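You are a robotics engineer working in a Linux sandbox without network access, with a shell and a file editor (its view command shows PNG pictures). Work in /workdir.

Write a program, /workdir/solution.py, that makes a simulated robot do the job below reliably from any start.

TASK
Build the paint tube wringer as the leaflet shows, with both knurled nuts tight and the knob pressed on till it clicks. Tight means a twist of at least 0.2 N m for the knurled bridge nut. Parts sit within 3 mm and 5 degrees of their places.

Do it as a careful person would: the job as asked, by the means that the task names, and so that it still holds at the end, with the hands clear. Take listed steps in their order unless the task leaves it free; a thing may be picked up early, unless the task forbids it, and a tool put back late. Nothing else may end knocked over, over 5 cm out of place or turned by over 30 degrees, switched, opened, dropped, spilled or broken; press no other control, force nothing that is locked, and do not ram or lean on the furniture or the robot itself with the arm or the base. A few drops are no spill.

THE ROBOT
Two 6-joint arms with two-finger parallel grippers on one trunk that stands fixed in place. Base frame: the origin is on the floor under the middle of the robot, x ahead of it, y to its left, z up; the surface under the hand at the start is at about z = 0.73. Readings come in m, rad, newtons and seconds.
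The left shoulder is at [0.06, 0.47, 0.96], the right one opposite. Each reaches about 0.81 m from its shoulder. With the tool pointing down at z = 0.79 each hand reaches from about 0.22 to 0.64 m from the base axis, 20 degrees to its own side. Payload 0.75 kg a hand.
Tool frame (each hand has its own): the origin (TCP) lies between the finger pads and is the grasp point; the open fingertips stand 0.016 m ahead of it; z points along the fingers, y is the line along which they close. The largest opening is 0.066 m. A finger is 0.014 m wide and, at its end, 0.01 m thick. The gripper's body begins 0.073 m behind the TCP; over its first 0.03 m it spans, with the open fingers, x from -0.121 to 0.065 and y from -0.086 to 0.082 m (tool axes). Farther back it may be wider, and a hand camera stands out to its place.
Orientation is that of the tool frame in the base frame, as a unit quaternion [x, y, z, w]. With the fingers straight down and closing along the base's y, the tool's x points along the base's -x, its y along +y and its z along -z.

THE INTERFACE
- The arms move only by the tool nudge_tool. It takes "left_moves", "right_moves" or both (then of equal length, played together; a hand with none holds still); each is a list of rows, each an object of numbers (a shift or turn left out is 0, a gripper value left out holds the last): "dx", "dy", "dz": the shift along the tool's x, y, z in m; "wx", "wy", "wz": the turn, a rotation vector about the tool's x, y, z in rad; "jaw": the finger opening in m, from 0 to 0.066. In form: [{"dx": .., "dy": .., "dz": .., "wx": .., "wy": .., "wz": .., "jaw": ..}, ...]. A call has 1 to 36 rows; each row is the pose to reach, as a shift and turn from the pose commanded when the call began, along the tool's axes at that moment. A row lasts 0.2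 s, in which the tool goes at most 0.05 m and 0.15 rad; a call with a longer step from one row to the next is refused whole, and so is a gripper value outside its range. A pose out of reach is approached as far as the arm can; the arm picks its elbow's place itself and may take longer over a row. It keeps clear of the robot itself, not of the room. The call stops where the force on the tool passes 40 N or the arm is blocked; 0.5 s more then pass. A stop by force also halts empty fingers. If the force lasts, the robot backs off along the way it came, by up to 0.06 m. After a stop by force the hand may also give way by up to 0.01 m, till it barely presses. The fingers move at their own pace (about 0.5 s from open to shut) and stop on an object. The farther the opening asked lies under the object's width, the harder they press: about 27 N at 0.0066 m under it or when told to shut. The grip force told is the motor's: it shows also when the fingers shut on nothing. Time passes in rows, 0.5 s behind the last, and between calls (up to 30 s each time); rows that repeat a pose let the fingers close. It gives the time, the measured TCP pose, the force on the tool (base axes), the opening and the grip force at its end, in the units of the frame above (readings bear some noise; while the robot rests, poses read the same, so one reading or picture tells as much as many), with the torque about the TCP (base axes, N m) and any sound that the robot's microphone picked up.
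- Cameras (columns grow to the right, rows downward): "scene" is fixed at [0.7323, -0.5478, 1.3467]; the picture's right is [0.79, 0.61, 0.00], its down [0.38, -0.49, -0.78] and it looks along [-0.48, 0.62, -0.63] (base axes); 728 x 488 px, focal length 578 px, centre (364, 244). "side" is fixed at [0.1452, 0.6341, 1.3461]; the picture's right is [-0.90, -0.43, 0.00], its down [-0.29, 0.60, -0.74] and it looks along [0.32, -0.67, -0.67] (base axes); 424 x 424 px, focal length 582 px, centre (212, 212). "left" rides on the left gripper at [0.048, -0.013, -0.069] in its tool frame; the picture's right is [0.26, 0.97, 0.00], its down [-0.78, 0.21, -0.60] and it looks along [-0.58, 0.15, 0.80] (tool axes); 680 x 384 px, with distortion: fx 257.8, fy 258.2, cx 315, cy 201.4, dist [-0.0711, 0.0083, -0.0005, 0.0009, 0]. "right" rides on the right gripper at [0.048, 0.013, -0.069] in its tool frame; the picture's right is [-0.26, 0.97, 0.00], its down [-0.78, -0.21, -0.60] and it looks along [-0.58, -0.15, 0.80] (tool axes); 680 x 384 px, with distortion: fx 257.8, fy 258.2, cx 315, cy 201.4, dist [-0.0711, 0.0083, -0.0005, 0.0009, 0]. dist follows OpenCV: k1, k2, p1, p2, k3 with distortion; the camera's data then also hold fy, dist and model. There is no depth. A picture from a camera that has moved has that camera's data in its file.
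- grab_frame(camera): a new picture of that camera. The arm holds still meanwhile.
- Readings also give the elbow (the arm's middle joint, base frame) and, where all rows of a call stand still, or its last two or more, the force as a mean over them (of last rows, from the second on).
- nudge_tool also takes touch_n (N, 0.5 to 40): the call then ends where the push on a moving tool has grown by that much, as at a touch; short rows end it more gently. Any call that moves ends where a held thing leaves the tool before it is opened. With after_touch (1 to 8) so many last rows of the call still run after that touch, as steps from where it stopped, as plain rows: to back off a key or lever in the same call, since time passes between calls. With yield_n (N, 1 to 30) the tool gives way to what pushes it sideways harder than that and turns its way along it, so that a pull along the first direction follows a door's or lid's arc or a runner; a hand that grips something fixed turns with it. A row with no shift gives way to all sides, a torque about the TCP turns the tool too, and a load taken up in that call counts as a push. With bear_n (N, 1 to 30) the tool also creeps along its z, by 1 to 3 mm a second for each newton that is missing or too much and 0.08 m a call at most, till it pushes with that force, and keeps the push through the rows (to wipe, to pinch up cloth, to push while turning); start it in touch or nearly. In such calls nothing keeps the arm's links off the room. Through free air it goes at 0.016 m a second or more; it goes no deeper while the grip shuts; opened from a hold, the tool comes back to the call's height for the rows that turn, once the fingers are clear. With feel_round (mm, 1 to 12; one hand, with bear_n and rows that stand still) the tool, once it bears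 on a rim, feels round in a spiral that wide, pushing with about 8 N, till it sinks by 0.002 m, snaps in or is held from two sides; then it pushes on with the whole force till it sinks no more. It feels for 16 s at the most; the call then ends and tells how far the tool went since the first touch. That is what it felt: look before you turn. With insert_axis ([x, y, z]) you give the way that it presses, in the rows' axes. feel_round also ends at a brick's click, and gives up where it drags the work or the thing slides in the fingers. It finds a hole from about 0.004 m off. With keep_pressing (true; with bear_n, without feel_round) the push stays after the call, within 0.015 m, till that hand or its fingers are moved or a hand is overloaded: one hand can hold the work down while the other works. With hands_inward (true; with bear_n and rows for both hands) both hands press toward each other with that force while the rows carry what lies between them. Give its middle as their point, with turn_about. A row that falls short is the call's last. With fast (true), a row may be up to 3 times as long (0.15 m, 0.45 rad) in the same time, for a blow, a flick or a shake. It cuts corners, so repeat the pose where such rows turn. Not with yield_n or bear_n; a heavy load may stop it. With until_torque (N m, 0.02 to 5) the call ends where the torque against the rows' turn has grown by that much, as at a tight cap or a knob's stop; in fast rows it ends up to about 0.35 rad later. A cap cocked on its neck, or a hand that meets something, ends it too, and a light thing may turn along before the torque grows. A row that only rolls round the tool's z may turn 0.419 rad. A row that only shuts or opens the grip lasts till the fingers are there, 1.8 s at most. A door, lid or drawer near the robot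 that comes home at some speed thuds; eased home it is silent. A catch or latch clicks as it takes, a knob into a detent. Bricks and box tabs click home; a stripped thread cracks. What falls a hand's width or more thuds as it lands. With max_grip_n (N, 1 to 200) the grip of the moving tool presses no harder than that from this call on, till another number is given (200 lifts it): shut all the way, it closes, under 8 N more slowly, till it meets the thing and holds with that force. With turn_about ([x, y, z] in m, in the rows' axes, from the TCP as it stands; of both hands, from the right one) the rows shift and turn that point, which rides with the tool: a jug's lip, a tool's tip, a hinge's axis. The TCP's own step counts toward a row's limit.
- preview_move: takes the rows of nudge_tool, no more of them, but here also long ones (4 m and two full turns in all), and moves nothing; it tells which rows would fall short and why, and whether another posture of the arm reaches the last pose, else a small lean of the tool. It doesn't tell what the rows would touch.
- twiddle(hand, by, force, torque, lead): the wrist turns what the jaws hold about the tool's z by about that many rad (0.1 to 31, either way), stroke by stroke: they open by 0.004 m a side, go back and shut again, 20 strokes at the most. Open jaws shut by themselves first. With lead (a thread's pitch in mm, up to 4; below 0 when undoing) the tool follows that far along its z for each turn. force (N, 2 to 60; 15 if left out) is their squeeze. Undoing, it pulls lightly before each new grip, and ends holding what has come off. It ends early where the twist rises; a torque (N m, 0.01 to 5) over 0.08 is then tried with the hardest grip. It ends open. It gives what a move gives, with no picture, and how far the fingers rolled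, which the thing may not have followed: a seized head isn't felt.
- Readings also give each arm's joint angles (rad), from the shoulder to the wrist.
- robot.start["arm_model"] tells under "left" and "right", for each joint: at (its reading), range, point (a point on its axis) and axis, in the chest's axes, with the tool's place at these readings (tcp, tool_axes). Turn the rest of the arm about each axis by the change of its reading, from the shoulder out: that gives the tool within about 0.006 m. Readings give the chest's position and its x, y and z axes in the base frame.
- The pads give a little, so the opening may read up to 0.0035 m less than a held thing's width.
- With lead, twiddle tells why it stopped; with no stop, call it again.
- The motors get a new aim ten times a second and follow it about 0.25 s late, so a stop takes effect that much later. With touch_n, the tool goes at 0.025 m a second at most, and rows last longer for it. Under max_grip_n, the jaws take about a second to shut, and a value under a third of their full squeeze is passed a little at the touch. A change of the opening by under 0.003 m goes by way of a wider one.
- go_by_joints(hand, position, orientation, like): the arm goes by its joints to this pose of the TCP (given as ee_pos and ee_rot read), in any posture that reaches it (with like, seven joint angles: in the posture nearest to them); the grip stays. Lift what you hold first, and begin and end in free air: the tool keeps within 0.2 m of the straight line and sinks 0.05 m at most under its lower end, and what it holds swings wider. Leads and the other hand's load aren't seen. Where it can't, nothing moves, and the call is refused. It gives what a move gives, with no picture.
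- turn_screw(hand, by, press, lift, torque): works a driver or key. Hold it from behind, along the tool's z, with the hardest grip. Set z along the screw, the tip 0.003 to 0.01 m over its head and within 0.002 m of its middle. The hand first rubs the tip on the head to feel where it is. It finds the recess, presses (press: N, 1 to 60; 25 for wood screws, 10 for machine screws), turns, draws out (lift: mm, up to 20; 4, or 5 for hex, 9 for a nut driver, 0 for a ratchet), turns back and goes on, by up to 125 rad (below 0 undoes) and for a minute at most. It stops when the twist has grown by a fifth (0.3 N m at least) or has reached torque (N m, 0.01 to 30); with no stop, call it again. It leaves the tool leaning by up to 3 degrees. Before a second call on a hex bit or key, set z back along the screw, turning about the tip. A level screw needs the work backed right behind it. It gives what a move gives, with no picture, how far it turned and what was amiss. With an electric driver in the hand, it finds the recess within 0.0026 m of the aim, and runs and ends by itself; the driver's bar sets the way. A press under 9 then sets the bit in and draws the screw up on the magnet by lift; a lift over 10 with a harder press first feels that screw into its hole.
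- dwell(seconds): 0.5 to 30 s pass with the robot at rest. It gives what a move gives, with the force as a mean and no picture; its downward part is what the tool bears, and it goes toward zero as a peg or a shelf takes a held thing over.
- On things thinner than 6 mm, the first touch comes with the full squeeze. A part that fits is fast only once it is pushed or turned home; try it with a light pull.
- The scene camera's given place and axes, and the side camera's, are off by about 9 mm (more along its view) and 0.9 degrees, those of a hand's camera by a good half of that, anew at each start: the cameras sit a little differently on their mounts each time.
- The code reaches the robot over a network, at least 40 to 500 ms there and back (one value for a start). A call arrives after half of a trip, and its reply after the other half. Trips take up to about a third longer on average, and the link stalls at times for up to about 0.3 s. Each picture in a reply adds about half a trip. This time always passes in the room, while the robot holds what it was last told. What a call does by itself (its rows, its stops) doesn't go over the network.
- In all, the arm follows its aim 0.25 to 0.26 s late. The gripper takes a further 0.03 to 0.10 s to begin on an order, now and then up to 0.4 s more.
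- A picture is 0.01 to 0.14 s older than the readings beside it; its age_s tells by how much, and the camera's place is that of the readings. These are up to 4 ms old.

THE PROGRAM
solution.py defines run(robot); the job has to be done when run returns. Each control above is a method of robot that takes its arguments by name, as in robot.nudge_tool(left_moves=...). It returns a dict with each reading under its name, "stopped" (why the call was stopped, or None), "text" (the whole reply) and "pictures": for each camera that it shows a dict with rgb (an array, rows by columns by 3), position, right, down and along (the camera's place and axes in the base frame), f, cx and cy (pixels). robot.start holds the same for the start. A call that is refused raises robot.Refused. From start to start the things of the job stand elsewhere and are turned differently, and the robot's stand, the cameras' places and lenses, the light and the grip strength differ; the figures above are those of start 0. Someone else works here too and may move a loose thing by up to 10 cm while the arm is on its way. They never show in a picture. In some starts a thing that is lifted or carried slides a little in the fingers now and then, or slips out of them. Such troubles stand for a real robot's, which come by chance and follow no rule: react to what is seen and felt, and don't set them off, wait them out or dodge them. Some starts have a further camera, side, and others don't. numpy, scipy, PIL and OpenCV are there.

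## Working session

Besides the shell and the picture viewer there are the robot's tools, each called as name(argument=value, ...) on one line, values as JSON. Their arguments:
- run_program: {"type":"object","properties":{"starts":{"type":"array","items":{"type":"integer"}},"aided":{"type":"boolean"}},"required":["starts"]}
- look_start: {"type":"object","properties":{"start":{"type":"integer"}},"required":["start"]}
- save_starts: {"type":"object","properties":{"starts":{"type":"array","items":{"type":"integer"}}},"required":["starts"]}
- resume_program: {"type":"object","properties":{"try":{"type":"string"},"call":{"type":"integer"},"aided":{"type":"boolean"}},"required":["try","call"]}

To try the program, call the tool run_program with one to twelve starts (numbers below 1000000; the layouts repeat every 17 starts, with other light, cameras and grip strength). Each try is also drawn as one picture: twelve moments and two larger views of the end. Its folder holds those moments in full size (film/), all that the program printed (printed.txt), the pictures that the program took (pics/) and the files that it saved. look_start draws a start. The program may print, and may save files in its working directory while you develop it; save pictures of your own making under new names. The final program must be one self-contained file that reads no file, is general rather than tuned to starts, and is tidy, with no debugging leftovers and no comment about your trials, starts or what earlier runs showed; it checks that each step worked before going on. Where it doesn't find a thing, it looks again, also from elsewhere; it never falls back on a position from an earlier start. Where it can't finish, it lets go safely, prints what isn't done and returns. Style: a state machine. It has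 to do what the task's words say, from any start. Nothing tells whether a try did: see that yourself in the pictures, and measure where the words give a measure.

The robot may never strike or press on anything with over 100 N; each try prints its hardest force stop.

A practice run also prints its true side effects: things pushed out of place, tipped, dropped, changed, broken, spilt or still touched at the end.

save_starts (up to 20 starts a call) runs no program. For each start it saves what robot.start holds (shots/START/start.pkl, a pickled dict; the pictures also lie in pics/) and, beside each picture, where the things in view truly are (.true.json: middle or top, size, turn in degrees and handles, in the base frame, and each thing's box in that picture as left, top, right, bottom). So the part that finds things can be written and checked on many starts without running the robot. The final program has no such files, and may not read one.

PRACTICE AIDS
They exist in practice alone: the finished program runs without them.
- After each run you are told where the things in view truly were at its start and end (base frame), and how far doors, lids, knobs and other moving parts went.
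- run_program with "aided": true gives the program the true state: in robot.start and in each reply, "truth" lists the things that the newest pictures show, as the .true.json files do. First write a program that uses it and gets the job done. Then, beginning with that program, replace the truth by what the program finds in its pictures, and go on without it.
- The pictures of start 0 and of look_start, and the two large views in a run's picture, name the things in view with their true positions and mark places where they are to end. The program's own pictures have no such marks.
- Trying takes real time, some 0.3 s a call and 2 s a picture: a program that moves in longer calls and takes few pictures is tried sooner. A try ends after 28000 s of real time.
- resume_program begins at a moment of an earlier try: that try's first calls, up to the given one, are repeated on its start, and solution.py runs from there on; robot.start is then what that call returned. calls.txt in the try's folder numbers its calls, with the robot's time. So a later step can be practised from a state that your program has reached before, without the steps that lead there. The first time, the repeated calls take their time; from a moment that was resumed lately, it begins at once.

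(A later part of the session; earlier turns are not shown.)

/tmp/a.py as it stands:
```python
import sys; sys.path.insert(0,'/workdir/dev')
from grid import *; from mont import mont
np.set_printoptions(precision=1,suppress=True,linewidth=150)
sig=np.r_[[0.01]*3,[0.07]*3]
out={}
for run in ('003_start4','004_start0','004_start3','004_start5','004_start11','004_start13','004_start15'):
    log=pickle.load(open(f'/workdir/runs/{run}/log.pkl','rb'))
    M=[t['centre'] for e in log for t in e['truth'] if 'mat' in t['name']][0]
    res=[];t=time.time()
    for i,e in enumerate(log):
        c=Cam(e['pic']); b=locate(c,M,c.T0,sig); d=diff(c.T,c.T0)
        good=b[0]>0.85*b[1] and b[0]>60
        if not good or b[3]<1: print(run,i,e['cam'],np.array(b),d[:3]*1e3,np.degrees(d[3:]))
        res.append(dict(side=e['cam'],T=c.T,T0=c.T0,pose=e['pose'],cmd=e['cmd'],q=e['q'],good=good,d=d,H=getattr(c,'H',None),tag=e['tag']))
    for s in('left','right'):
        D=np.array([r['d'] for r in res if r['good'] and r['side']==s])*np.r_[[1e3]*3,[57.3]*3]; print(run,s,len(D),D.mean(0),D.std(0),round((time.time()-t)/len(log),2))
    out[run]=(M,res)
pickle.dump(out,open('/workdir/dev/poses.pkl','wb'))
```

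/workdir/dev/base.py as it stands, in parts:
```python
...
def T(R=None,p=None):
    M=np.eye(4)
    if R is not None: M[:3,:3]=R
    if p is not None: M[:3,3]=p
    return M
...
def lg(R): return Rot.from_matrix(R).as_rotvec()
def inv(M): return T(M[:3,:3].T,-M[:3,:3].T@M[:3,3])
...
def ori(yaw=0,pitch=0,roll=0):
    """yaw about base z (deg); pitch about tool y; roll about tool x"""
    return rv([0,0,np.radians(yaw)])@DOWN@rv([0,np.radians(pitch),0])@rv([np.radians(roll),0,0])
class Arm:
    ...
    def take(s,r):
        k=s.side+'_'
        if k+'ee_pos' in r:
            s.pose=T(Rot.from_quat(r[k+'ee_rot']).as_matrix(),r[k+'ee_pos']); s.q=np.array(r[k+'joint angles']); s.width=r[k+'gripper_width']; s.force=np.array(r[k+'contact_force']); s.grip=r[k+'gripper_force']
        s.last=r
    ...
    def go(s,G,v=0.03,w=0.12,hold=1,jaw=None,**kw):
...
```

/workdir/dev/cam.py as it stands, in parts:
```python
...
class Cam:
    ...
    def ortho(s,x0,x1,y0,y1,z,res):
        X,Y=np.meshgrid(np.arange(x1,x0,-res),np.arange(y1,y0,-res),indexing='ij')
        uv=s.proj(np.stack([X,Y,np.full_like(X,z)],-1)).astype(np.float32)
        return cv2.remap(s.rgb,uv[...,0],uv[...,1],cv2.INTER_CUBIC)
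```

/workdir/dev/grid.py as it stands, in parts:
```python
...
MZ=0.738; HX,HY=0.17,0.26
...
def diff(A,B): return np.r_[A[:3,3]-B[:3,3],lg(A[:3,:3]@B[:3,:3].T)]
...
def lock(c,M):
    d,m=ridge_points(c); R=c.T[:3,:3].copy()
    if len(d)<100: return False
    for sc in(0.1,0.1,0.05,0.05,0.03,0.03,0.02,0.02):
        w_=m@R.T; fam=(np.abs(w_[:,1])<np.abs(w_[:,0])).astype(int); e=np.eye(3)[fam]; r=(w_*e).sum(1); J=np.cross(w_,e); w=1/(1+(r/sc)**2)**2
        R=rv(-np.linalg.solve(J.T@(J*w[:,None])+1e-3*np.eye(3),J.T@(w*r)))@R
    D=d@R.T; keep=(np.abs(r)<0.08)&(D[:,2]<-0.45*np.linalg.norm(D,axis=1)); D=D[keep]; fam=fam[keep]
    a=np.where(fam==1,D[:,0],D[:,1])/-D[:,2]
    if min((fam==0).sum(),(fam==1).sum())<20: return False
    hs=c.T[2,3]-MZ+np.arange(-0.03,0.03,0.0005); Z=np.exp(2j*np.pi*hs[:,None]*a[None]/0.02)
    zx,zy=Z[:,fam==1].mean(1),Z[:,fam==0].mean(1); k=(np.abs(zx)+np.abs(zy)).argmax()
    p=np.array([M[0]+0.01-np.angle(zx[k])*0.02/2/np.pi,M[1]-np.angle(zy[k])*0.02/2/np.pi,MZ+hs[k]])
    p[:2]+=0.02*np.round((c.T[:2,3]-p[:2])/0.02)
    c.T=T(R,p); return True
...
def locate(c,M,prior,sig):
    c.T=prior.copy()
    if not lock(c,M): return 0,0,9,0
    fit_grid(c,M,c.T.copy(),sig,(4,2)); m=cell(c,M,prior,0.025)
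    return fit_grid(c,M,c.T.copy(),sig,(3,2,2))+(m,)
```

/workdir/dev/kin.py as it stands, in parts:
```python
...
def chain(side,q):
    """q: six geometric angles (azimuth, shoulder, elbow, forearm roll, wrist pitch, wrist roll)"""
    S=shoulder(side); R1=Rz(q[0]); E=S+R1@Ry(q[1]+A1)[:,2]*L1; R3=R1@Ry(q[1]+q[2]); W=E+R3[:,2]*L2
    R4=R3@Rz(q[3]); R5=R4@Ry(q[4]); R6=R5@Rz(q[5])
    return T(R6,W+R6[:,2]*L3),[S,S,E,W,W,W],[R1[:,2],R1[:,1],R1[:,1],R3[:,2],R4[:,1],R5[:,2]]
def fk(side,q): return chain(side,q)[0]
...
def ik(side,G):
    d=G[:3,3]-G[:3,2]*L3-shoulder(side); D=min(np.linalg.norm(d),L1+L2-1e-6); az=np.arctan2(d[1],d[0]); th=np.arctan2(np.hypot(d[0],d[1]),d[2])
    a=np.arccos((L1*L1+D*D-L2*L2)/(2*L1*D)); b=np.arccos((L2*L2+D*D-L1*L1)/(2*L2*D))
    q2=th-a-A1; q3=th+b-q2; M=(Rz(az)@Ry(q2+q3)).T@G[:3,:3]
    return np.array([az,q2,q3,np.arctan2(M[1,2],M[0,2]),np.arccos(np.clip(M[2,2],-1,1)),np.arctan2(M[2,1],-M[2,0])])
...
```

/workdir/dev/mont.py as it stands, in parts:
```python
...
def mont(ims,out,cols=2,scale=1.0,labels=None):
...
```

```bash
cd /workdir; python3 - <<'EOF'
s=open('dev/grid.py').read()
old=s[s.index("    D=d@R.T; keep=(np.abs(r)<0.08)"):s.index("    a=np.where(fam==1")]
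new='''    keep=np.abs(r)<0.15; D=d[keep]@R.T; fam=fam[keep]; D/=np.linalg.norm(D,axis=1,keepdims=True)
    if min((fam==0).sum(),(fam==1).sum())<20: return False
    axes=[]
    for k in(0,1):
        F=D[fam==k]; F=F[::max(1,len(F)//700)]; best=np.zeros(2)
        for sa,sb,bw in((0.005,0.008,0.006),(0.001,0.0016,0.004)):
            g=np.array([[i*sa,j*sb] for i in range(-5,6) for j in range(-10,11)])+best
            ang=np.arctan2(F[:,1-k]-g[:,:1]*F[:,k],-(F[:,2]-g[:,1:]*F[:,k]))/bw*2
            ang=np.clip(ang+np.pi/bw,0,2*np.pi/bw).astype(int); nb=int(2*np.pi/bw)+1
            h=np.bincount((ang+nb*np.arange(len(g))[:,None]).ravel(),minlength=nb*len(g)).reshape(len(g),nb).astype(float)
            best=g[((h[:,1:]+h[:,:-1])**2).sum(1).argmax()]
        v=np.zeros(3); v[k]=1; v[1-k]=best[0]; v[2]=best[1]; axes.append(v/np.linalg.norm(v))
    u,_,vt=np.linalg.svd(np.array([axes[0],axes[1],np.cross(axes[0],axes[1])])); R=u@vt@R; D=D@(u@vt).T
    near=D[:,2]<-0.55; D=D[near]; fam=fam[near]
'''
open('dev/grid.py','w').write(s.replace(old,new))
EOF
sed -i 's/if not good or b\[3\]<1:/if not good:/' /tmp/a.py; python3 /tmp/a.py
```

```text
003_start4 left 16 [-4.7  0.2  2.4  0.5 -0.9 -0.5] [3.2 5.8 0.4 0.4 0.4 0.1] 0.13
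003_start4 right 24 [-5.8 -1.2  0.7  1.6  0.2 -0.2] [2.2 3.4 3.6 0.6 0.5 0.2] 0.13
004_start0 left 26 [ 4.6 -0.7 -5.7 -0.4 -0.5 -2.4] [3.6 7.4 1.6 0.5 0.4 0.1] 0.13
004_start0 right 26 [ 1.7 -3.8  3.6 -0.3  0.   1.1] [2.9 2.5 0.6 0.2 0.3 0.1] 0.13
004_start3 4 left [ 84.  174.    0.5   4.1] [ -3.5 -30.5   9.1] [5.2 3.2 1.6]
004_start3 left 25 [ 1.9 10.7  3.7 -0.1  3.1  1.8] [4.8 4.9 3.2 0.6 0.2 0.4] 0.1
004_start3 right 26 [ 4.9 -3.8  3.1 -2.8 -0.1  2.3] [2.3 2.6 1.8 0.3 0.3 0.4] 0.1
004_start5 left 26 [-2.7 -2.2  3.1  0.1 -2.8 -2.3] [4.  3.  2.  0.5 0.2 0.4] 0.11
004_start5 right 26 [ 1.7 -5.7 -2.5 -1.6  0.4  1.5] [2.6 1.9 1.4 0.4 0.3 0.3] 0.11
004_start11 29 right [108.  196.    0.4   2.1] [47.7  5.1  3.3] [-1.3  4.4  1.6]
004_start11 left 26 [ 5.2  0.1 -5.6  0.3  1.7 -1.1] [3.9 5.  1.3 0.3 0.2 0.3] 0.15
004_start11 right 25 [-4.   3.3 -8.1 -0.8 -1.   1.5] [1.4 2.5 0.9 0.4 0.3 0.2] 0.15
004_start13 left 26 [-1.6 -0.3 -3.7  3.2 -1.5 -1.1] [3.7 3.9 2.7 0.5 0.6 0.6] 0.11
004_start13 right 26 [ 2.5  5.9 -6.4 -1.5 -2.8  6.7] [3.  4.5 2.2 0.6 0.9 0.4] 0.11
004_start15 left 26 [ 5.6  2.1 -3.8  1.1  0.5  1.5] [1.9 3.1 1.  0.4 0.4 0.2] 0.12
004_start15 right 26 [-4.5 -2.  -3.7  3.9  0.4 -3.6] [1.2 1.6 2.4 0.5 0.5 0.7] 0.12
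```

```bash
cd /workdir; cat > /tmp/b.py <<'EOF'
import sys; sys.path.insert(0,'/workdir/dev')
from grid import *; from kin import *
from scipy.optimize import least_squares
np.set_printoptions(precision=2,suppress=True,linewidth=170)
out=pickle.load(open('/workdir/dev/poses.pkl','rb'))
def mount(side):
    s=-SG[side]; R=np.c_[[0.26*s,0.97,0],[-0.78,0.21*s,-0.6],[-0.58,0.15*s,0.8]]; u,_,vt=np.linalg.svd(R); return T(u@vt,[0.048,-0.013*s,-0.069])
for side in('left','right'):
    X=np.mean([inv(fk(side,geo(side,r['q'])))@r['T0'] for k,(M,res) in out.items() for r in res if r['side']==side and '004' in k],0)
    print(side,X[:3].round(5).tolist())
    u,_,vt=np.linalg.svd(X[:3,:3]); X[:3,:3]=u@vt
    for k,(M,res) in out.items():
        if '004' not in k: continue
        rs=[r for r in res if r['side']==side and r['good']]
        Q=[ik(side,r['T0']@inv(X)) for r in rs]
        dq=np.array([q-geo(side,r['q']) for q,r in zip(Q,rs)])
        def tau(q):
            G,P,A=chain(side,q); ms=[(0.8,(P[1]+P[2])/2,1),(0.6,(P[2]+P[3])/2,2),(0.7,P[3]+G[:3,2]*0.1,5)]
            return np.array([sum(m*9.81*np.cross(c-P[j],[0,0,-1])@A[j] for m,c,last in ms if j<=last) for j in range(6)])
        TA=[tau(q) for q in Q]
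        LAG=[ik(side,r['cmd'])-q for q,r in zip(Q,rs)]
        for name,use in(('off',[0]),('grav',[0,1]),('grav+lag',[0,1,2]),('all',[0,1,2,3,4])):
            def res_(x,pr=True):
                o=[]
                for q,r,t,l in zip(Q,rs,TA,LAG):
                    e=x[:6]+x[12:18]*t*(1 in use)+x[18:24]*np.tanh(l/0.002)*(2 in use)+x[24:30]*np.tanh(t/0.05)*(3 in use)
                    B=T(rv(x[33:36]),x[30:33]) if 4 in use else np.eye(4)
                    Tp=B@fk(side,q+e)@X@T(rv(x[9:12]),x[6:9]); d=diff(r['T'],Tp)
                    tip=(r['T']@[0,0,0.085,1]-Tp@[0,0,0.085,1])[:3]
                    o.append(np.r_[tip/3e-4,d[3:]/1e-3])
                return np.r_[np.ravel(o),x/np.r_[[0.1]*6,[0.01]*6,[0.03]*6,[0.01]*12,[0.003]*6]] if pr else np.array(o)
            s=least_squares(res_,np.zeros(36),x_scale=0.01); x=s.x; r=res_(x,False)
            print(k,name,'rms mm',r[:,:3].std(0)*0.3,'deg',r[:,3:].std(0)*0.0573,*(('\n    off',np.degrees(x[:6]),'cam',x[6:9]*1e3,np.degrees(x[9:12]),'k',np.degrees(x[12:18]),'lag',np.degrees(x[18:24])) if name=='grav+lag' else ()))
EOF
python3 /tmp/b.py
```

```text
left [[0.25701, -0.77513, -0.57717, 0.04781], [0.96641, 0.20628, 0.15331, -0.01278], [0.00022, -0.59718, 0.8021, -0.06884]]
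004_start0 off rms mm [0.32 0.17 0.32] deg [0.03 0.06 0.04]
004_start0 grav rms mm [0.32 0.18 0.3 ] deg [0.03 0.05 0.04]
004_start0 grav+lag rms mm [0.31 0.18 0.3 ] deg [0.03 0.04 0.04] 
    off [ 0.11 -0.54  0.49 -0.12 -0.57  2.58] cam [2.16 4.14 9.96] [-0.3   0.3   0.25] k [ 0.    0.02  0.06 -0.21 -0.09 -0.  ] lag [ 0.    0.02  0.   -0.01 -0.   -0.01]
004_start0 all rms mm [0.21 0.14 0.21] deg [0.02 0.04 0.03]
004_start3 off rms mm [0.52 1.05 0.57] deg [0.09 0.11 0.05]
004_start3 grav rms mm [0.5  1.02 0.52] deg [0.1  0.1  0.05]
004_start3 grav+lag rms mm [0.51 1.02 0.53] deg [0.1  0.1  0.05] 
    off [ 1.79  0.79 -0.19 -2.62  1.88  0.68] cam [ 1.86 -3.52 -8.91] [-0.15  0.16  0.12] k [-0.   -0.03 -0.07 -0.44  0.15  0.  ] lag [-0.01 -0.   -0.01  0.02 -0.01 -0.  ]
004_start3 all rms mm [0.19 0.16 0.21] deg [0.03 0.04 0.03]
004_start5 off rms mm [0.69 0.91 1.72] deg [0.26 0.15 0.09]
004_start5 grav rms mm [0.73 0.91 0.8 ] deg [0.21 0.22 0.08]
004_start5 grav+lag rms mm [0.73 0.82 0.79] deg [0.2  0.23 0.09] 
    off [-1.37 -1.84  1.53  1.75 -2.01  0.33] cam [ 2.54  1.25 -2.92] [-0.21  0.23  0.16] k [ 0.    0.22 -0.22 -0.58  0.56 -0.  ] lag [ 0.05 -0.01  0.02 -0.17 -0.    0.02]
004_start5 all rms mm [0.26 0.19 0.23] deg [0.04 0.05 0.03]
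004_start11 off rms mm [0.41 0.76 0.62] deg [0.11 0.11 0.04]
004_start11 grav rms mm [0.34 0.75 0.36] deg [0.13 0.09 0.04]
004_start11 grav+lag rms mm [0.34 0.74 0.36] deg [0.12 0.09 0.05] 
    off [ 0.79  1.03 -0.69 -1.03  2.02  1.93] cam [-1.62  2.45  9.42] [-0.06 -0.04  0.  ] k [ 0.   -0.06 -0.12 -0.11  0.32 -0.  ] lag [-0.02  0.02  0.02  0.04  0.03 -0.02]
004_start11 all rms mm [0.23 0.18 0.23] deg [0.04 0.04 0.04]
004_start13 off rms mm [0.77 1.02 0.91] deg [0.04 0.07 0.08]
004_start13 grav rms mm [0.8  0.91 0.68] deg [0.08 0.09 0.06]
004_start13 grav+lag rms mm [0.74 0.77 0.68] deg [0.07 0.09 0.08] 
    off [-0.9   1.22 -0.66  3.5   1.67 -0.71] cam [-6.05 -4.57  1.05] [-0.49  0.13  0.11] k [ 0.   -0.06 -0.14 -0.35  0.43  0.  ] lag [-0.05 -0.02 -0.02 -0.05 -0.02 -0.05]
004_start13 all rms mm [0.21 0.22 0.2 ] deg [0.03 0.05 0.05]
004_start15 off rms mm [0.48 0.94 0.68] deg [0.07 0.09 0.06]
004_start15 grav rms mm [0.38 0.94 0.36] deg [0.1  0.08 0.04]
004_start15 grav+lag rms mm [0.36 0.89 0.34] deg [0.1  0.09 0.04] 
    off [ 0.47  1.14 -1.4   0.26  1.64 -1.05] cam [1.3  1.6  5.45] [-0.45 -0.01 -0.03] k [ 0.   -0.09  0.22 -0.8  -0.27  0.  ] lag [-0.01  0.    0.02 -0.04 -0.01 -0.01]
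004_start15 all rms mm [0.25 0.16 0.25] deg [0.03 0.06 0.03]
right [[-0.25654, -0.7751, -0.57741, 0.04762], [0.96653, -0.20609, -0.15277, 0.0127], [-0.00058, -0.59728, 0.80203, -0.0698]]
004_start0 off rms mm [0.34 0.22 0.25] deg [0.05 0.06 0.04]
004_start0 grav rms mm [0.35 0.22 0.25] deg [0.04 0.05 0.04]
004_start0 grav+lag rms mm [0.34 0.23 0.24] deg [0.04 0.06 0.04] 
    off [-0.14 -0.17  0.47  0.08 -0.14 -1.3 ] cam [-4.    2.73 -2.81] [ 0.07 -0.3  -0.22] k [ 0.   -0.   -0.03 -0.09 -0.11 -0.  ] lag [ 0.01  0.   -0.   -0.   -0.   -0.  ]
004_start0 all rms mm [0.24 0.18 0.21] deg [0.04 0.05 0.02]
004_start3 off rms mm [0.41 0.83 1.06] deg [0.09 0.08 0.03]
004_start3 grav rms mm [0.41 0.82 0.5 ] deg [0.12 0.08 0.05]
004_start3 grav+lag rms mm [0.36 0.83 0.48] deg [0.12 0.07 0.05] 
    off [ 0.18  1.49 -1.46 -1.98  1.85 -1.78] cam [-2.82  3.69 -3.15] [0.26 0.06 0.03] k [ 0.   -0.11  0.23 -0.65 -0.57  0.  ] lag [-0.02 -0.    0.02  0.   -0.01 -0.  ]
004_start3 all rms mm [0.19 0.24 0.25] deg [0.05 0.04 0.03]
004_start5 off rms mm [0.32 0.52 0.57] deg [0.04 0.05 0.05]
004_start5 grav rms mm [0.33 0.51 0.49] deg [0.06 0.05 0.05]
004_start5 grav+lag rms mm [0.31 0.45 0.48] deg [0.06 0.05 0.05] 
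    off [-0.31  0.65 -0.27 -0.28  1.32 -1.75] cam [-2.14 -2.55 -1.46] [ 0.32 -0.21 -0.17] k [ 0.   -0.03 -0.05 -0.23 -0.02  0.  ] lag [-0.03 -0.01 -0.01  0.02 -0.01 -0.02]
004_start5 all rms mm [0.22 0.15 0.23] deg [0.03 0.04 0.03]
004_start11 off rms mm [0.49 0.45 0.23] deg [0.07 0.12 0.05]
004_start11 grav rms mm [0.51 0.44 0.23] deg [0.07 0.11 0.04]
004_start11 grav+lag rms mm [0.47 0.43 0.2 ] deg [0.08 0.11 0.04] 
    off [ 0.86 -0.58  0.39 -1.64 -0.49 -0.21] cam [ 2.77 -6.83  4.09] [0.21 0.35 0.25] k [ 0.    0.01 -0.08  0.48  0.04 -0.  ] lag [-0.01 -0.48  0.01 -0.02 -0.02 -0.01]
004_start11 all rms mm [0.25 0.12 0.21] deg [0.04 0.05 0.04]
004_start13 off rms mm [0.51 0.35 0.61] deg [0.06 0.07 0.03]
004_start13 grav rms mm [0.52 0.33 0.34] deg [0.06 0.08 0.03]
004_start13 grav+lag rms mm [0.5  0.3  0.29] deg [0.06 0.09 0.03] 
    off [ 1.29  0.75 -0.7  -3.28 -0.77 -4.94] cam [3.03 2.94 7.02] [-0.12  0.13  0.02] k [ 0.   -0.05  0.18 -0.24 -0.5   0.  ] lag [ 0.01 -0.    0.03  0.01  0.04  0.01]
004_start13 all rms mm [0.2  0.16 0.27] deg [0.04 0.05 0.03]
004_start15 off rms mm [1.17 1.45 1.49] deg [0.07 0.08 0.08]
004_start15 grav rms mm [1.05 1.42 0.57] deg [0.15 0.13 0.06]
004_start15 grav+lag rms mm [1.08 1.27 0.56] deg [0.15 0.13 0.06] 
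    off [-0.8  -2.6   1.92  3.47 -1.8   2.25] cam [-3.13 -7.04  5.47] [-0.62 -0.22 -0.13] k [-0.    0.15 -0.11  1.    0.65  0.  ] lag [ 0.06  0.03  0.03  0.02 -0.    0.02]
004_start15 all rms mm [0.24 0.19 0.18] deg [0.03 0.04 0.05]
```

```bash
cd /workdir; sed -i "s/for name,use in(.*/for name,use in(('base',[0,4]),('grav+lag',[0,1,4])):/; s/'lag',np.degrees(x\[18:24\])/'B',x[30:33]*1e3,np.degrees(x[33:36])/; s/\[0.003\]\*6\]/[0.01]*6]/" /tmp/b.py; python3 /tmp/b.py
```

```text
left [[0.25701, -0.77513, -0.57717, 0.04781], [0.96641, 0.20628, 0.15331, -0.01278], [0.00022, -0.59718, 0.8021, -0.06884]]
004_start0 base rms mm [0.23 0.13 0.23] deg [0.03 0.06 0.04]
004_start0 grav+lag rms mm [0.23 0.14 0.22] deg [0.02 0.05 0.04] 
    off [ 0.11 -0.55  0.55 -0.25 -0.4   2.56] cam [2.13 4.7  9.26] [-0.29  0.29  0.24] k [ 0.    0.02 -0.01 -0.26 -0.27 -0.  ] B [ 2.19  1.66 -2.59] [ 0.06 -0.13 -0.05]
004_start3 base rms mm [0.2  0.15 0.23] deg [0.03 0.04 0.03]
004_start3 grav+lag rms mm [0.19 0.15 0.22] deg [0.02 0.04 0.03] 
    off [ 1.26 -0.07  0.54 -2.99  1.88 -0.03] cam [ 1.42 -5.14 -7.23] [-0.13  0.19  0.14] k [ 0.    0.01 -0.06 -0.31 -0.01 -0.  ] B [11.86  3.09 -0.85] [ 0.02 -0.34 -0.3 ]
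004_start5 base rms mm [0.24 0.19 0.25] deg [0.05 0.05 0.03]
004_start5 grav+lag rms mm [0.25 0.18 0.23] deg [0.04 0.05 0.03] 
    off [-0.38  0.67 -0.08  1.41 -2.04  1.36] cam [ 3.08  3.1  -4.85] [-0.26  0.2   0.15] k [-0.   -0.   -0.01 -0.18 -0.3  -0.  ] B [ 3.32  1.83 -2.41] [ 0.12 -0.7  -0.09]
004_start11 base rms mm [0.22 0.19 0.22] deg [0.04 0.05 0.04]
004_start11 grav+lag rms mm [0.22 0.18 0.23] deg [0.04 0.05 0.04] 
    off [ 0.22 -0.44  0.06 -0.92  2.07  1.31] cam [-1.88  2.38  9.36] [-0.06 -0.04 -0.01] k [-0.    0.01 -0.12 -0.01 -0.04  0.  ] B [ 1.97  3.04 -3.68] [ 0.08  0.23 -0.04]
004_start13 base rms mm [0.23 0.23 0.19] deg [0.04 0.05 0.05]
004_start13 grav+lag rms mm [0.22 0.22 0.2 ] deg [0.03 0.05 0.05] 
    off [-0.93 -0.2   0.17  3.34  1.37 -0.83] cam [-5.91 -4.93  0.96] [-0.5   0.12  0.1 ] k [ 0.   -0.    0.04 -0.06  0.15  0.  ] B [ 5.02  1.2  -2.56] [ 0.22 -0.07 -0.14]
004_start15 base rms mm [0.25 0.16 0.25] deg [0.04 0.06 0.03]
004_start15 grav+lag rms mm [0.24 0.17 0.25] deg [0.03 0.06 0.03] 
    off [ 0.05 -0.49  0.22  0.3   1.59 -1.58] cam [1.28 0.86 5.88] [-0.44 -0.02 -0.04] k [-0.    0.01  0.02 -0.26 -0.22 -0.  ] B [ 4.14  0.01 -2.31] [ 0.01  0.08 -0.11]
right [[-0.25654, -0.7751, -0.57741, 0.04762], [0.96653, -0.20609, -0.15277, 0.0127], [-0.00058, -0.59728, 0.80203, -0.0698]]
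004_start0 base rms mm [0.24 0.19 0.23] deg [0.05 0.06 0.02]
004_start0 grav+lag rms mm [0.24 0.19 0.21] deg [0.04 0.05 0.02] 
    off [-0.11 -0.42  0.8   0.2   0.06 -1.25] cam [-4.    3.33 -3.84] [ 0.07 -0.28 -0.21] k [ 0.    0.01 -0.17 -0.25 -0.11  0.  ] B [ 1.69 -2.67 -3.71] [-0.14 -0.06  0.04]
004_start3 base rms mm [0.2  0.23 0.24] deg [0.06 0.04 0.03]
004_start3 grav+lag rms mm [0.2  0.24 0.24] deg [0.05 0.04 0.03] 
    off [ 0.52 -0.46  0.33 -1.82  2.02 -1.34] cam [-2.54  2.5  -2.45] [0.25 0.06 0.03] k [ 0.    0.   -0.05 -0.28 -0.21 -0.  ] B [ 5.55 -2.64 -4.4 ] [-0.22  0.01  0.15]
004_start5 base rms mm [0.22 0.17 0.23] deg [0.03 0.04 0.03]
004_start5 grav+lag rms mm [0.22 0.19 0.22] deg [0.03 0.03 0.03] 
    off [-0.18 -0.26  0.54 -0.02  1.32 -1.53] cam [-2.01 -2.62 -1.81] [ 0.3  -0.2  -0.16] k [-0.    0.01 -0.12 -0.19 -0.04  0.  ] B [ 6.58 -3.56 -4.21] [-0.22 -0.21  0.16]
004_start11 base rms mm [0.25 0.12 0.24] deg [0.04 0.05 0.04]
004_start11 grav+lag rms mm [0.25 0.11 0.24] deg [0.04 0.04 0.04] 
    off [ 0.58 -0.46 -0.06 -1.62 -0.21 -0.63] cam [ 2.51 -6.4   3.52] [0.23 0.39 0.27] k [ 0.    0.01 -0.02 -0.04 -0.16  0.  ] B [-5.24 -1.68 -4.26] [-0.27  0.22 -0.14]
004_start13 base rms mm [0.21 0.16 0.31] deg [0.05 0.05 0.03]
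004_start13 grav+lag rms mm [0.2  0.16 0.3 ] deg [0.04 0.05 0.03] 
    off [ 1.05 -0.55  0.48 -3.21 -0.59 -5.22] cam [2.65 2.28 7.29] [-0.16  0.16  0.05] k [ 0.    0.01 -0.07 -0.36 -0.1   0.  ] B [-1.58 -0.84 -4.69] [-0.27  0.08 -0.03]
004_start15 base rms mm [0.23 0.21 0.17] deg [0.03 0.05 0.05]
004_start15 grav+lag rms mm [0.24 0.2  0.18] deg [0.03 0.04 0.05] 
    off [-0.83 -0.08 -0.13  3.41 -1.62  2.03] cam [-3.08 -2.71  1.33] [-0.56 -0.24 -0.14] k [-0.   -0.   -0.03 -0.16 -0.27 -0.  ] B [-6.58 -1.48 -1.72] [ 0.1   0.03 -0.19]
```

```bash
cd /workdir
cat > /tmp/c.py <<'EOF'
import sys; sys.path.insert(0,'/workdir/dev')
from grid import *; from mont import mont
out=pickle.load(open('/workdir/dev/poses.pkl','rb'))
run='003_start4'; M,res=out[run]; log=pickle.load(open(f'/workdir/runs/{run}/log.pkl','rb'))
def cam(i):
    c=Cam(log[i]['pic']); c.T=res[i]['T']; return c
ims=[]
for i,h in ((34,0.012),(37,0.012),(34,0.072),(37,0.072)):
    c=cam(i); o=c.ortho(M[0]-0.07,M[0]+0.07,M[1]-0.07,M[1]+0.07,MZ+h,0.0002)[...,::-1]
    o=np.clip(o*1.5,0,255).astype(np.uint8)
    for k in range(0,701,50):
        for j in range(0,701,50): cv2.drawMarker(o,(k,j),(255,255,0),cv2.MARKER_CROSS,9 if (k==350 or j==350) else 4)
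    ims.append(o)
mont(ims,'/workdir/v/a.png')
EOF
python3 /tmp/c.py
```

```text
(no output)
```

View /workdir/v/a.png

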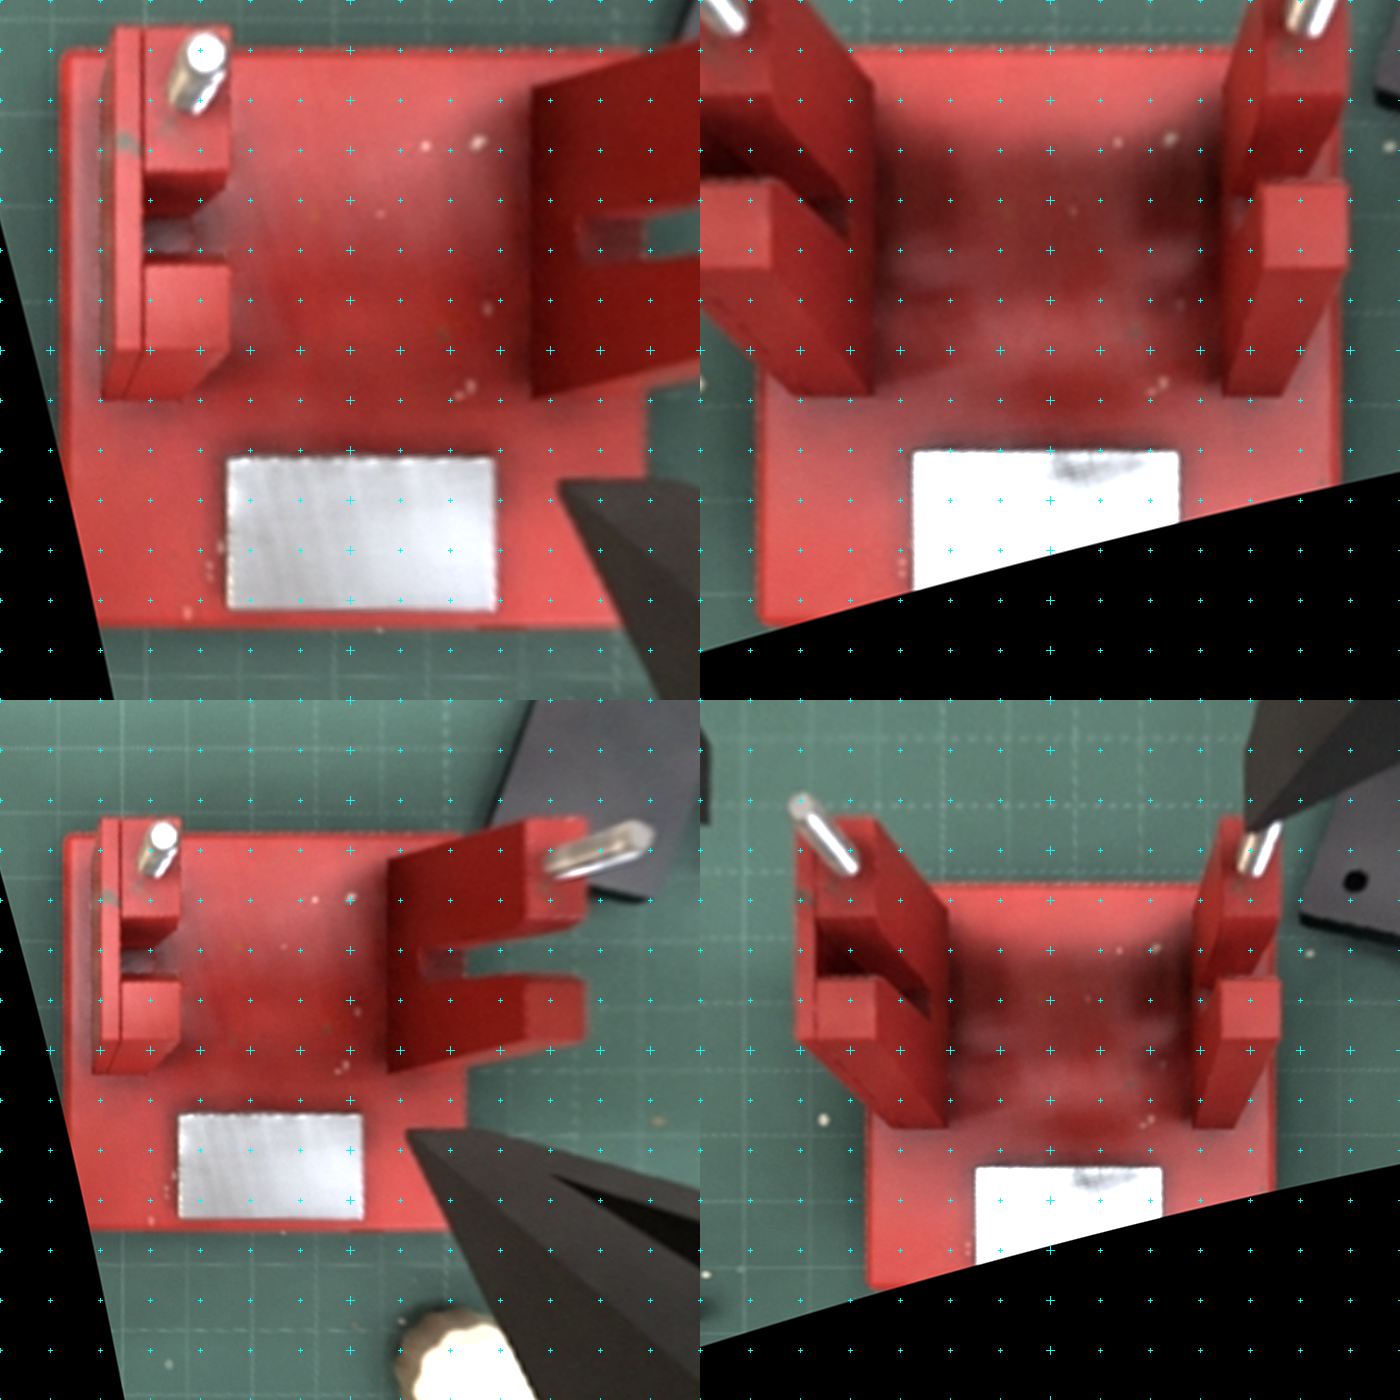

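```bash
cd /workdir; cat > /tmp/d.py <<'EOF'
import sys; sys.path.insert(0,'/workdir/dev')
from grid import *; from kin import *
np.set_printoptions(precision=1,suppress=True,linewidth=170)
out=pickle.load(open('/workdir/dev/poses.pkl','rb'))
for k in('004_start0','004_start5'):
  M,res=out[k]
  for side in('left',):
    rs=[r for r in res if r['side']==side]; prev=None
    for r in rs:
        qc=ik(side,r['cmd']); q=ik(side,r['pose'])
        X=inv(r['pose'])@r['T0']
        if prev is not None: print(r['tag'].ljust(5),'lag mrad',(qc-q)*1e3,'dir',(qc-prev)*10,'mm',(r['pose'][:3,3]-r['cmd'][:3,3])*1e3, X[:3,3]*1e3)
        prev=qc
EOF
python3 /tmp/d.py
```

```text
1     lag mrad [ -4.2  11.9 -14.8  -2.    6.4   9.8] dir [-0.9  0.4 -1.3  0.   0.8 12. ] mm [0.8 3.3 1.4] [ 47.3 -12.8 -68.9]
2     lag mrad [  0.9 -13.9 -13.3   0.1   3.   -5.3] dir [  0.   -1.2  -2.1   0.    3.3 -20.4] mm [ -1.1   1.  -10.3] [ 48.2 -13.2 -68.8]
3     lag mrad [ 1.5 -2.1 -0.7  2.6 -0.8  2.5] dir [ 4.4 -0.9  1.8  0.  -0.9 22.4] mm [-0.8 -0.8 -1.1] [ 47.6 -12.7 -68.9]
4     lag mrad [-6.3  6.7  6.6  8.  -0.8 -0.3] dir [-0.6  0.1  2.7 -0.  -2.8  8.8] mm [ 2.4 -0.4  4.6] [ 47.7 -12.5 -69. ]
again lag mrad [-6.   7.1  4.6  8.   0.9 -0. ] dir [ 0.  0.  0.  0.  0. -0.] mm [ 2.1 -0.3  4.2] [ 47.6 -12.4 -69. ]
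5     lag mrad [ 4.2  5.5 -7.5  5.5  0.5 -6.8] dir [  0.5   0.6  -3.8  -0.    3.2 -15.8] mm [-3.2 -1.4  0.2] [ 47.4 -12.8 -68.8]
6     lag mrad [-2.  -7.7  5.9 -1.2 -0.7  4.6] dir [-2.6 -1.9  3.8  0.  -1.9  5.8] mm [ 1.8 -0.5 -1.3] [ 47.4 -12.1 -69. ]
7     lag mrad [-3.5  8.7 -8.8 -2.1  0.2 -1.9] dir [ -1.2   2.3  -1.2  -0.   -1.1 -21.9] mm [0.4 2.9 1.4] [ 48.1 -12.9 -68.9]
8     lag mrad [  6.  -12.1 -15.    0.4   7.1   5.2] dir [ 0.7 -0.7 -2.   0.   2.7 10.6] mm [-3.2 -0.3 -9.9] [ 47.5 -13.2 -69.1]
9     lag mrad [ 1.5 -7.9 -1.1  3.6  1.9  5.4] dir [ 2.4 -0.3  0.8  0.  -0.5  7.2] mm [-0.6 -1.3 -3.8] [ 47.6 -12.9 -68.9]
again lag mrad [ 1.3 -7.6 -0.9  3.6  1.4  5.3] dir [0. 0. 0. 0. 0. 0.] mm [-0.6 -1.2 -3.6] [ 47.5 -13.  -68.8]
10    lag mrad [-3.   6.4 -4.1  4.  -1.2 -3.8] dir [ -2.6   3.8  -3.    2.4   0.1 -16.5] mm [-0.   1.3  1.9] [ 48.3 -13.3 -68.9]
11    lag mrad [ 2.1  5.9 -7.7  1.7 -1.6  3.4] dir [ 2.7 -1.3 -0.5 -4.   0.4 19.6] mm [-2.5  0.2  0.7] [ 47.5 -12.9 -68.9]
12    lag mrad [-12.1  -2.2  -1.4  10.3   8.8  -4.1] dir [-0.7 -7.4  9.6  1.5 -2.   5.2] mm [ 2.1  0.2 -1. ] [ 47.4 -12.7 -68.8]
13    lag mrad [ 3.   3.3 -6.3  3.9 -2.2 -7.5] dir [  0.7   8.2  -9.2  -2.7   3.  -13.8] mm [-2.9 -0.5  0.2] [ 47.4 -13.  -69.1]
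14    lag mrad [  2.8 -15.3   4.6   7.8   0.7  -2.7] dir [ 0.2 -2.8  3.2  1.4 -3.2 17.7] mm [-0.6 -3.  -5.5] [ 47.5 -12.8 -68.6]
again lag mrad [  2.6 -14.2   2.7   7.9   1.5  -3.2] dir [0. 0. 0. 0. 0. 0.] mm [-0.8 -2.7 -5.6] [ 47.5 -12.7 -68.7]
15    lag mrad [-0.6  2.9 -2.2  0.5 -7.1  4.2] dir [-4.1  3.5 -3.3  3.7 -1.8  3.6] mm [-0.5  1.8  0.5] [ 47.4 -12.3 -68.7]
16    lag mrad [-1.3 -5.7 -0.3  6.2 -6.   1.2] dir [ 4.5 -0.8  0.2 -3.7  5.1  2.3] mm [-1.5  0.3 -2.4] [ 47.5 -12.  -69.2]
17    lag mrad [ -2.1  -1.4   4.9  -1.4 -12.    1.3] dir [-3.8  2.1 -2.  -0.3 -5.  -0.9] mm [0.5 1.7 0.2] [ 47.9 -12.4 -68.5]
18    lag mrad [  3.8 -11.2   8.5   6.7   5.8  -8.3] dir [ 0.1 -6.3 10.1  4.1 -1.1 -5.5] mm [-0.3 -4.3 -2.2] [ 47.5 -12.5 -69. ]
19    lag mrad [ 3.9  7.6 -6.3  2.7  1.6 -8.7] dir [ 2.4  2.9 -5.2 -2.6  6.4 -0.5] mm [-2.3 -0.8  1.6] [ 47.3 -12.3 -68.8]
again lag mrad [ 4.   6.9 -4.5  2.7  0.4 -8.7] dir [-0.  0.  0.  0.  0.  0.] mm [-2.1 -1.   1.8] [ 47.4 -12.1 -68.7]
20    lag mrad [ 1.5  4.4 -5.6  5.3  0.6 -5.5] dir [  1.4   1.5  -2.   -1.    0.8 -11.1] mm [-1.9 -0.8  0.8] [ 47.5 -13.4 -69. ]
21    lag mrad [ -1.9 -18.8   3.9  -4.   -6.6   3.1] dir [-3.2 -1.8  0.7 -0.  -3.6 12.1] mm [ 1.   1.4 -8.2] [ 47.7 -12.6 -68.8]
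1     lag mrad [ -4.5   6.  -17.3 -11.    5.9   6.1] dir [-0.9  2.4 -7.6  0.   5.2  8.1] mm [ 2.   4.8 -2.4] [ 47.3 -12.8 -68.7]
2     lag mrad [ 10.3 -19.1  15.1  -9.7  -5.5  11.9] dir [ 3.7 -3.   4.4  0.  -1.5 15.4] mm [ 1.7 -3.6 -2.7] [ 47.2 -12.5 -68.9]
3     lag mrad [  9.5 -11.2   8.5  -6.1  -3.4   1.3] dir [ 1.8 -1.   0.8 -0.   0.2 -8.4] mm [ 1.  -2.7 -1.3] [ 47.3 -12.9 -68.8]
4     lag mrad [-3.   6.6  6.8 -7.2  2.3 13.4] dir [-0.7  0.3  2.7  0.  -2.9  8.7] mm [3.7 0.5 3.9] [ 47.5 -12.6 -68.7]
again lag mrad [-2.5  6.8  5.1 -7.2  3.9 11.1] dir [ 0.  0.  0. -0.  0. -0.] mm [3.4 0.5 3.5] [ 47.5 -12.6 -68.8]
5     lag mrad [ 7.4  2.1 -3.5 -5.  -2.6 -2.3] dir [  0.5   0.3  -3.4   0.    3.1 -15.8] mm [-2.1 -0.8 -0.3] [ 47.8 -13.2 -68.8]
6     lag mrad [ -6.3  -5.6  -3.3 -10.    6.6  -4.7] dir [-4.  -0.7  1.  -0.  -0.3 -6.4] mm [ 3.5  2.2 -2.9] [ 47.8 -13.5 -68.4]
7     lag mrad [ 6.2  5.8 -0.6 -6.6  1.   6.5] dir [ 3.2  0.1  0.2  0.  -0.4  7.9] mm [-0.5 -0.7  1.8] [ 47.3 -12.9 -68.9]
8     lag mrad [ -2.2   3.4  -7.3 -10.7   0.9   2.1] dir [ -2.3   3.   -0.9  -0.   -2.1 -15.8] mm [ 0.5  3.4 -0.6] [ 48.  -13.  -68.7]
9     lag mrad [  5.1 -14.6  -7.7  -8.2  -0.8  13. ] dir [ 1.5 -0.6 -1.9  0.   2.5 17.7] mm [-1.9  0.8 -8.2] [ 47.2 -12.6 -68.5]
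again lag mrad [  5.1 -13.9  -6.9  -8.8  -0.3  11.3] dir [0. 0. 0. 0. 0. 0.] mm [-1.6  0.7 -7.7] [ 47.2 -12.7 -68.6]
10    lag mrad [ -0.3  -7.6   1.4 -15.6  -8.1  -0.6] dir [ -5.8   2.8  -3.    2.4  -2.1 -23.1] mm [ 2.5  2.2 -3.2] [ 48.3 -12.8 -68.6]
11    lag mrad [ 3.3  5.7 -4.7 -7.   2.1  9.2] dir [ 6.6 -2.1  4.  -5.   2.6 15.9] mm [-0.9  0.7  0.6] [ 47.6 -13.3 -68.9]
12    lag mrad [ -4.1  -1.5  -1.  -13.4  -8.6   6. ] dir [-5.2  3.3 -5.   1.6  0.6  1.6] mm [ 3.   4.1 -1.1] [ 47.2 -13.  -68.7]
13    lag mrad [ 7.7 -8.4 -0.8 -4.9  7.   8.4] dir [ 5.7 -5.9  7.1 -0.6 -3.  16.2] mm [-0.1 -2.  -3.4] [ 47.7 -12.3 -68.6]
14    lag mrad [ -3.1   0.1  -5.1 -11.1 -11.3  12.3] dir [-5.3  2.9 -1.4  4.3 -3.4  1.3] mm [ 1.   5.  -1.7] [ 47.4 -12.3 -69.1]
again lag mrad [ -2.9  -0.5  -3.4 -10.8 -12.3  12. ] dir [-0.  0.  0.  0. -0. -0.] mm [ 1.1  4.7 -1.5] [ 47.4 -12.3 -69. ]
15    lag mrad [  7.8   2.9 -10.1 -15.8   4.4   8.9] dir [ 1.1  2.1 -4.9 -5.3  5.   4.3] mm [-2.   1.2 -2.3] [ 47.8 -12.3 -68.8]
16    lag mrad [  4.2 -14.    7.5  -4.5   4.1   7.9] dir [ 4.5 -2.4  4.1  1.4  0.7  0.1] mm [ 1.9 -1.7 -3.8] [ 47.5 -11.9 -68.9]
17    lag mrad [  1.9  -2.1  -8.3 -19.7  -3.4  12.3] dir [-4.8  1.4 -0.3 -1.1 -6.1 -1.3] mm [-0.9  4.1 -4.4] [ 47.6 -12.4 -68.7]
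18    lag mrad [ -3.5  -0.8  -9.9 -12.9  -2.6  -2.4] dir [ -2.6   1.5  -2.7   5.8   2.9 -10.8] mm [ 2.5  4.7 -2.8] [ 47.6 -12.7 -68.7]
19    lag mrad [  2.  -10.3  -0.7  -9.8  11.6   6.1] dir [ 5.8 -4.1  5.4 -3.3  3.6  4.6] mm [ 2.   0.2 -4. ] [ 47.1 -12.6 -69.2]
again lag mrad [ 1.8 -9.5 -1.9 -9.8 11.9  6. ] dir [-0.  0. -0. -0.  0. -0.] mm [ 1.8  0.4 -4. ] [ 47.1 -12.6 -69.2]
20    lag mrad [ 6.   8.8 -5.9 -6.8 -1.5 -2.6] dir [  1.7   1.6  -1.7  -0.9   0.6 -10.7] mm [-1.9  0.2  1.9] [ 47.3 -13.5 -69. ]
21    lag mrad [ -1.2 -18.5   6.1 -18.4  -2.8  15.1] dir [-3.9 -2.3  0.9 -0.7 -3.3 11.6] mm [ 3.5  1.8 -5.7] [ 47.6 -12.5 -68.8]
```

```bash
cd /workdir; cat > solution.py <<'EOF'
import sys; sys.path.insert(0,'/workdir/dev')
from kin import *
np.set_printoptions(precision=1,suppress=True,linewidth=170)
def run(robot):
    log=[]; L=Arm(robot,'left',log); f=open('out.txt','w')
    G=T(ori(-90),[0.41,0.08,0.9]); L.go(G,hold=3); q0=ik('left',G)
    for k in list(range(0,33,3))+list(range(30,-19,-3))+[-18]*3:
        L.go(fk('left',q0+k*1e-3),hold=0); print(k,(ik('left',L.pose)-q0)*1e3,L.force,round(L.last['clock'],1),file=f)
    for k in range(3):
        L.take(robot.dwell(seconds=3)); print('dwell',(ik('left',L.pose)-q0)*1e3,L.force,file=f)
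    for k in (0,5,10,8,6,7,0):
        rows=[]
        for a in (25,-20,16,-13,10,-8,6,-4,2,0,0):
            D=inv(L.cmd)@fk('left',q0+(k+a)*1e-3); rows+=[dict(zip(('dx','dy','dz','wx','wy','wz'),map(float,np.r_[D[:3,3],lg(D[:3,:3])])))]*(2 if a else 1)
        L.take(robot.nudge_tool(left_moves=rows)); L.cmd=L.cmd@D
        print('dither',k,(ik('left',L.pose)-q0)*1e3-k,L.force,file=f)
    f.close()
EOF
```

```text
(no output)
```

run_program(starts=[5])

```text
start 5: the program crashed; ended at 44 s after 36 calls; force stops 0; side effects: none; picture: runs/005_start5/film.png
truly, at the start (base frame, m): steel drive roller middle [0.28, 0.293, 0.753], turned 0.0 degrees; brass roller middle [0.38, 0.305, 0.753], turned 0.0 degrees; black bridge middle [0.373, -0.01, 0.747], turned -79.0 degrees; knurled bridge nut middle [0.476, -0.028, 0.745], turned 47.0 degrees; knurled bridge nut middle [0.278, -0.016, 0.745], turned -6.0 degrees; cream knob middle [0.298, -0.143, 0.744], turned -23.0 degrees; wringer frame middle [0.343, 0.13, 0.784], turned -90.0 degrees; wringer work mat middle [0.34, 0.13, 0.743], turned -90.0 degrees; wringer leaflet middle [0.652, 0.098, 0.863], turned -96.0 degrees
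truly, at the end (base frame, m): steel drive roller middle [0.28, 0.293, 0.753], turned 0.0 degrees; brass roller middle [0.38, 0.305, 0.753], turned 0.0 degrees; black bridge middle [0.373, -0.01, 0.747], turned -79.0 degrees; knurled bridge nut middle [0.476, -0.028, 0.745], turned 47.0 degrees; knurled bridge nut middle [0.278, -0.016, 0.745], turned -6.0 degrees; cream knob middle [0.298, -0.143, 0.744], turned -23.0 degrees; wringer frame middle [0.343, 0.13, 0.784], turned -90.0 degrees; wringer work mat middle [0.34, 0.13, 0.743], turned -90.0 degrees; wringer leaflet middle [0.652, 0.098, 0.863], turned -96.0 degrees
Traceback (most recent call last):
  File "solution.py", line 15, in run
    L.take(robot.nudge_tool(left_moves=rows)); L.cmd=L.cmd@D
           ~~~~~~~~~~~~~~~~^^^^^^^^^^^^^^^^^
Refused: row 1 steps farther than a row can; nothing moved
```

```bash
cd /workdir; cat runs/005_start5/out.txt
```

```text
0 [ 3.6  2.9 -2.5  7.6 10.  -6.4] [-3.1  3.8 -1.1] 5.0
3 [ 3.8  5.4 -0.7 15.5 10.1 -5. ] [-2.9  3.9 -0.6] 5.9
6 [ 4.1  6.  -1.4 15.6 10.2  1. ] [-0.7  0.5  0. ] 6.8
9 [ 3.6  8.5  0.4 17.3 12.   0.1] [ 0.2 -0.6  1.1] 7.8
12 [ 4.7 10.   3.7 23.3 11.5  2.8] [ 0.4 -0.5  1.9] 8.7
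15 [10.2 15.9  3.2 24.8 20.   8. ] [0.2 0.  1.2] 9.6
18 [13.5 19.   7.1 26.8 19.  12.2] [-0.6 -0.2  1.4] 10.6
21 [14.7 23.2  9.4 32.5 24.7 16.4] [-0.4  1.1  0.5] 11.5
24 [18.8 24.2 11.9 32.7 25.1 21.8] [-0.1 -0.6  1.5] 12.5
27 [19.5 31.4 16.1 38.3 33.8 24.1] [-2.   1.1  0.6] 13.4
30 [23.6 32.2 18.8 40.3 34.4 22.1] [-0.2  0.1  2. ] 14.3
30 [24.6 32.  19.7 40.4 33.5 23. ] [ 0.6 -0.3  1.2] 15.2
27 [25.3 33.5 19.1 38.6 26.6 24. ] [ 0.6 -1.4  1.1] 16.1
24 [24.6 33.8 18.3 34.5 27.  22.8] [-0.4 -1.   0.1] 17.2
21 [25.3 33.5 19.7 34.7 19.9 21.9] [ 1.2 -0.7  0.4] 18.1
18 [25.  34.6 16.4 30.3 26.  19.8] [-2.3  2.1 -1.2] 19.0
15 [22.6 33.4  9.8 26.3 25.7 18.4] [-0.6  1.  -0.8] 20.0
12 [19.5 32.2 12.4 24.3 16.4 14.2] [ 0.5 -1.4 -0.6] 20.9
9 [15.2 32.9  7.8 22.2 16.2 10.4] [ 1.   0.1 -0.9] 21.9
6 [12.  31.2  8.2 18.  13.4  5.2] [ 0.2  1.  -1.3] 22.8
3 [ 5.9 31.5  3.3 18.1 10.2 -0.9] [ 0.   0.1 -1.5] 23.7
0 [ 3.4 31.   0.6 16.3  7.3 -3. ] [ 0.8  0.5 -1.7] 24.6
-3 [ 0.2 31.1 -5.6 16.5  7.5 -6.1] [-0.5  0.  -1.6] 25.5
-6 [ 0.7 24.3 -5.8  5.   1.9 -6. ] [-0.3 -0.4 -1.1] 26.4
-9 [ -2.3  21.5 -12.3   3.5   1.   -5.9] [ 0.2  0.3 -2.7] 27.4
-12 [ -5.4  16.9 -15.2   2.3  -5.5  -8.7] [ 1.2 -1.2 -0.8] 28.3
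-15 [-10.2  17.1 -24.7   2.4   1.8 -13.5] [ 0.6  0.9 -2. ] 29.2
-18 [-14.8  12.6 -22.4   1.3  -8.1 -20.7] [ 1.  -0.9 -1.8] 30.1
-18 [-14.4  12.6 -23.4  -0.7  -7.3 -19.9] [ 1.6 -0.8 -1.6] 31.0
-18 [-15.   12.8 -24.5  -0.7  -6.4 -20.6] [ 0.9  0.2 -1.6] 31.9
-18 [-16.1  11.6 -23.7   1.5  -7.9 -22.1] [ 1.2 -0.9 -1.3] 32.9
dwell [-16.4  10.2 -25.2   1.6  -6.9 -19.5] [ 1.  -0.9 -0.9]
dwell [-16.3   8.5 -26.2  -0.3  -6.4 -19.1] [ 1.2 -1.5 -1.5]
dwell [-16.5   7.8 -27.3  -2.2  -6.7 -18.9] [ 0.7 -1.  -0.6]
```

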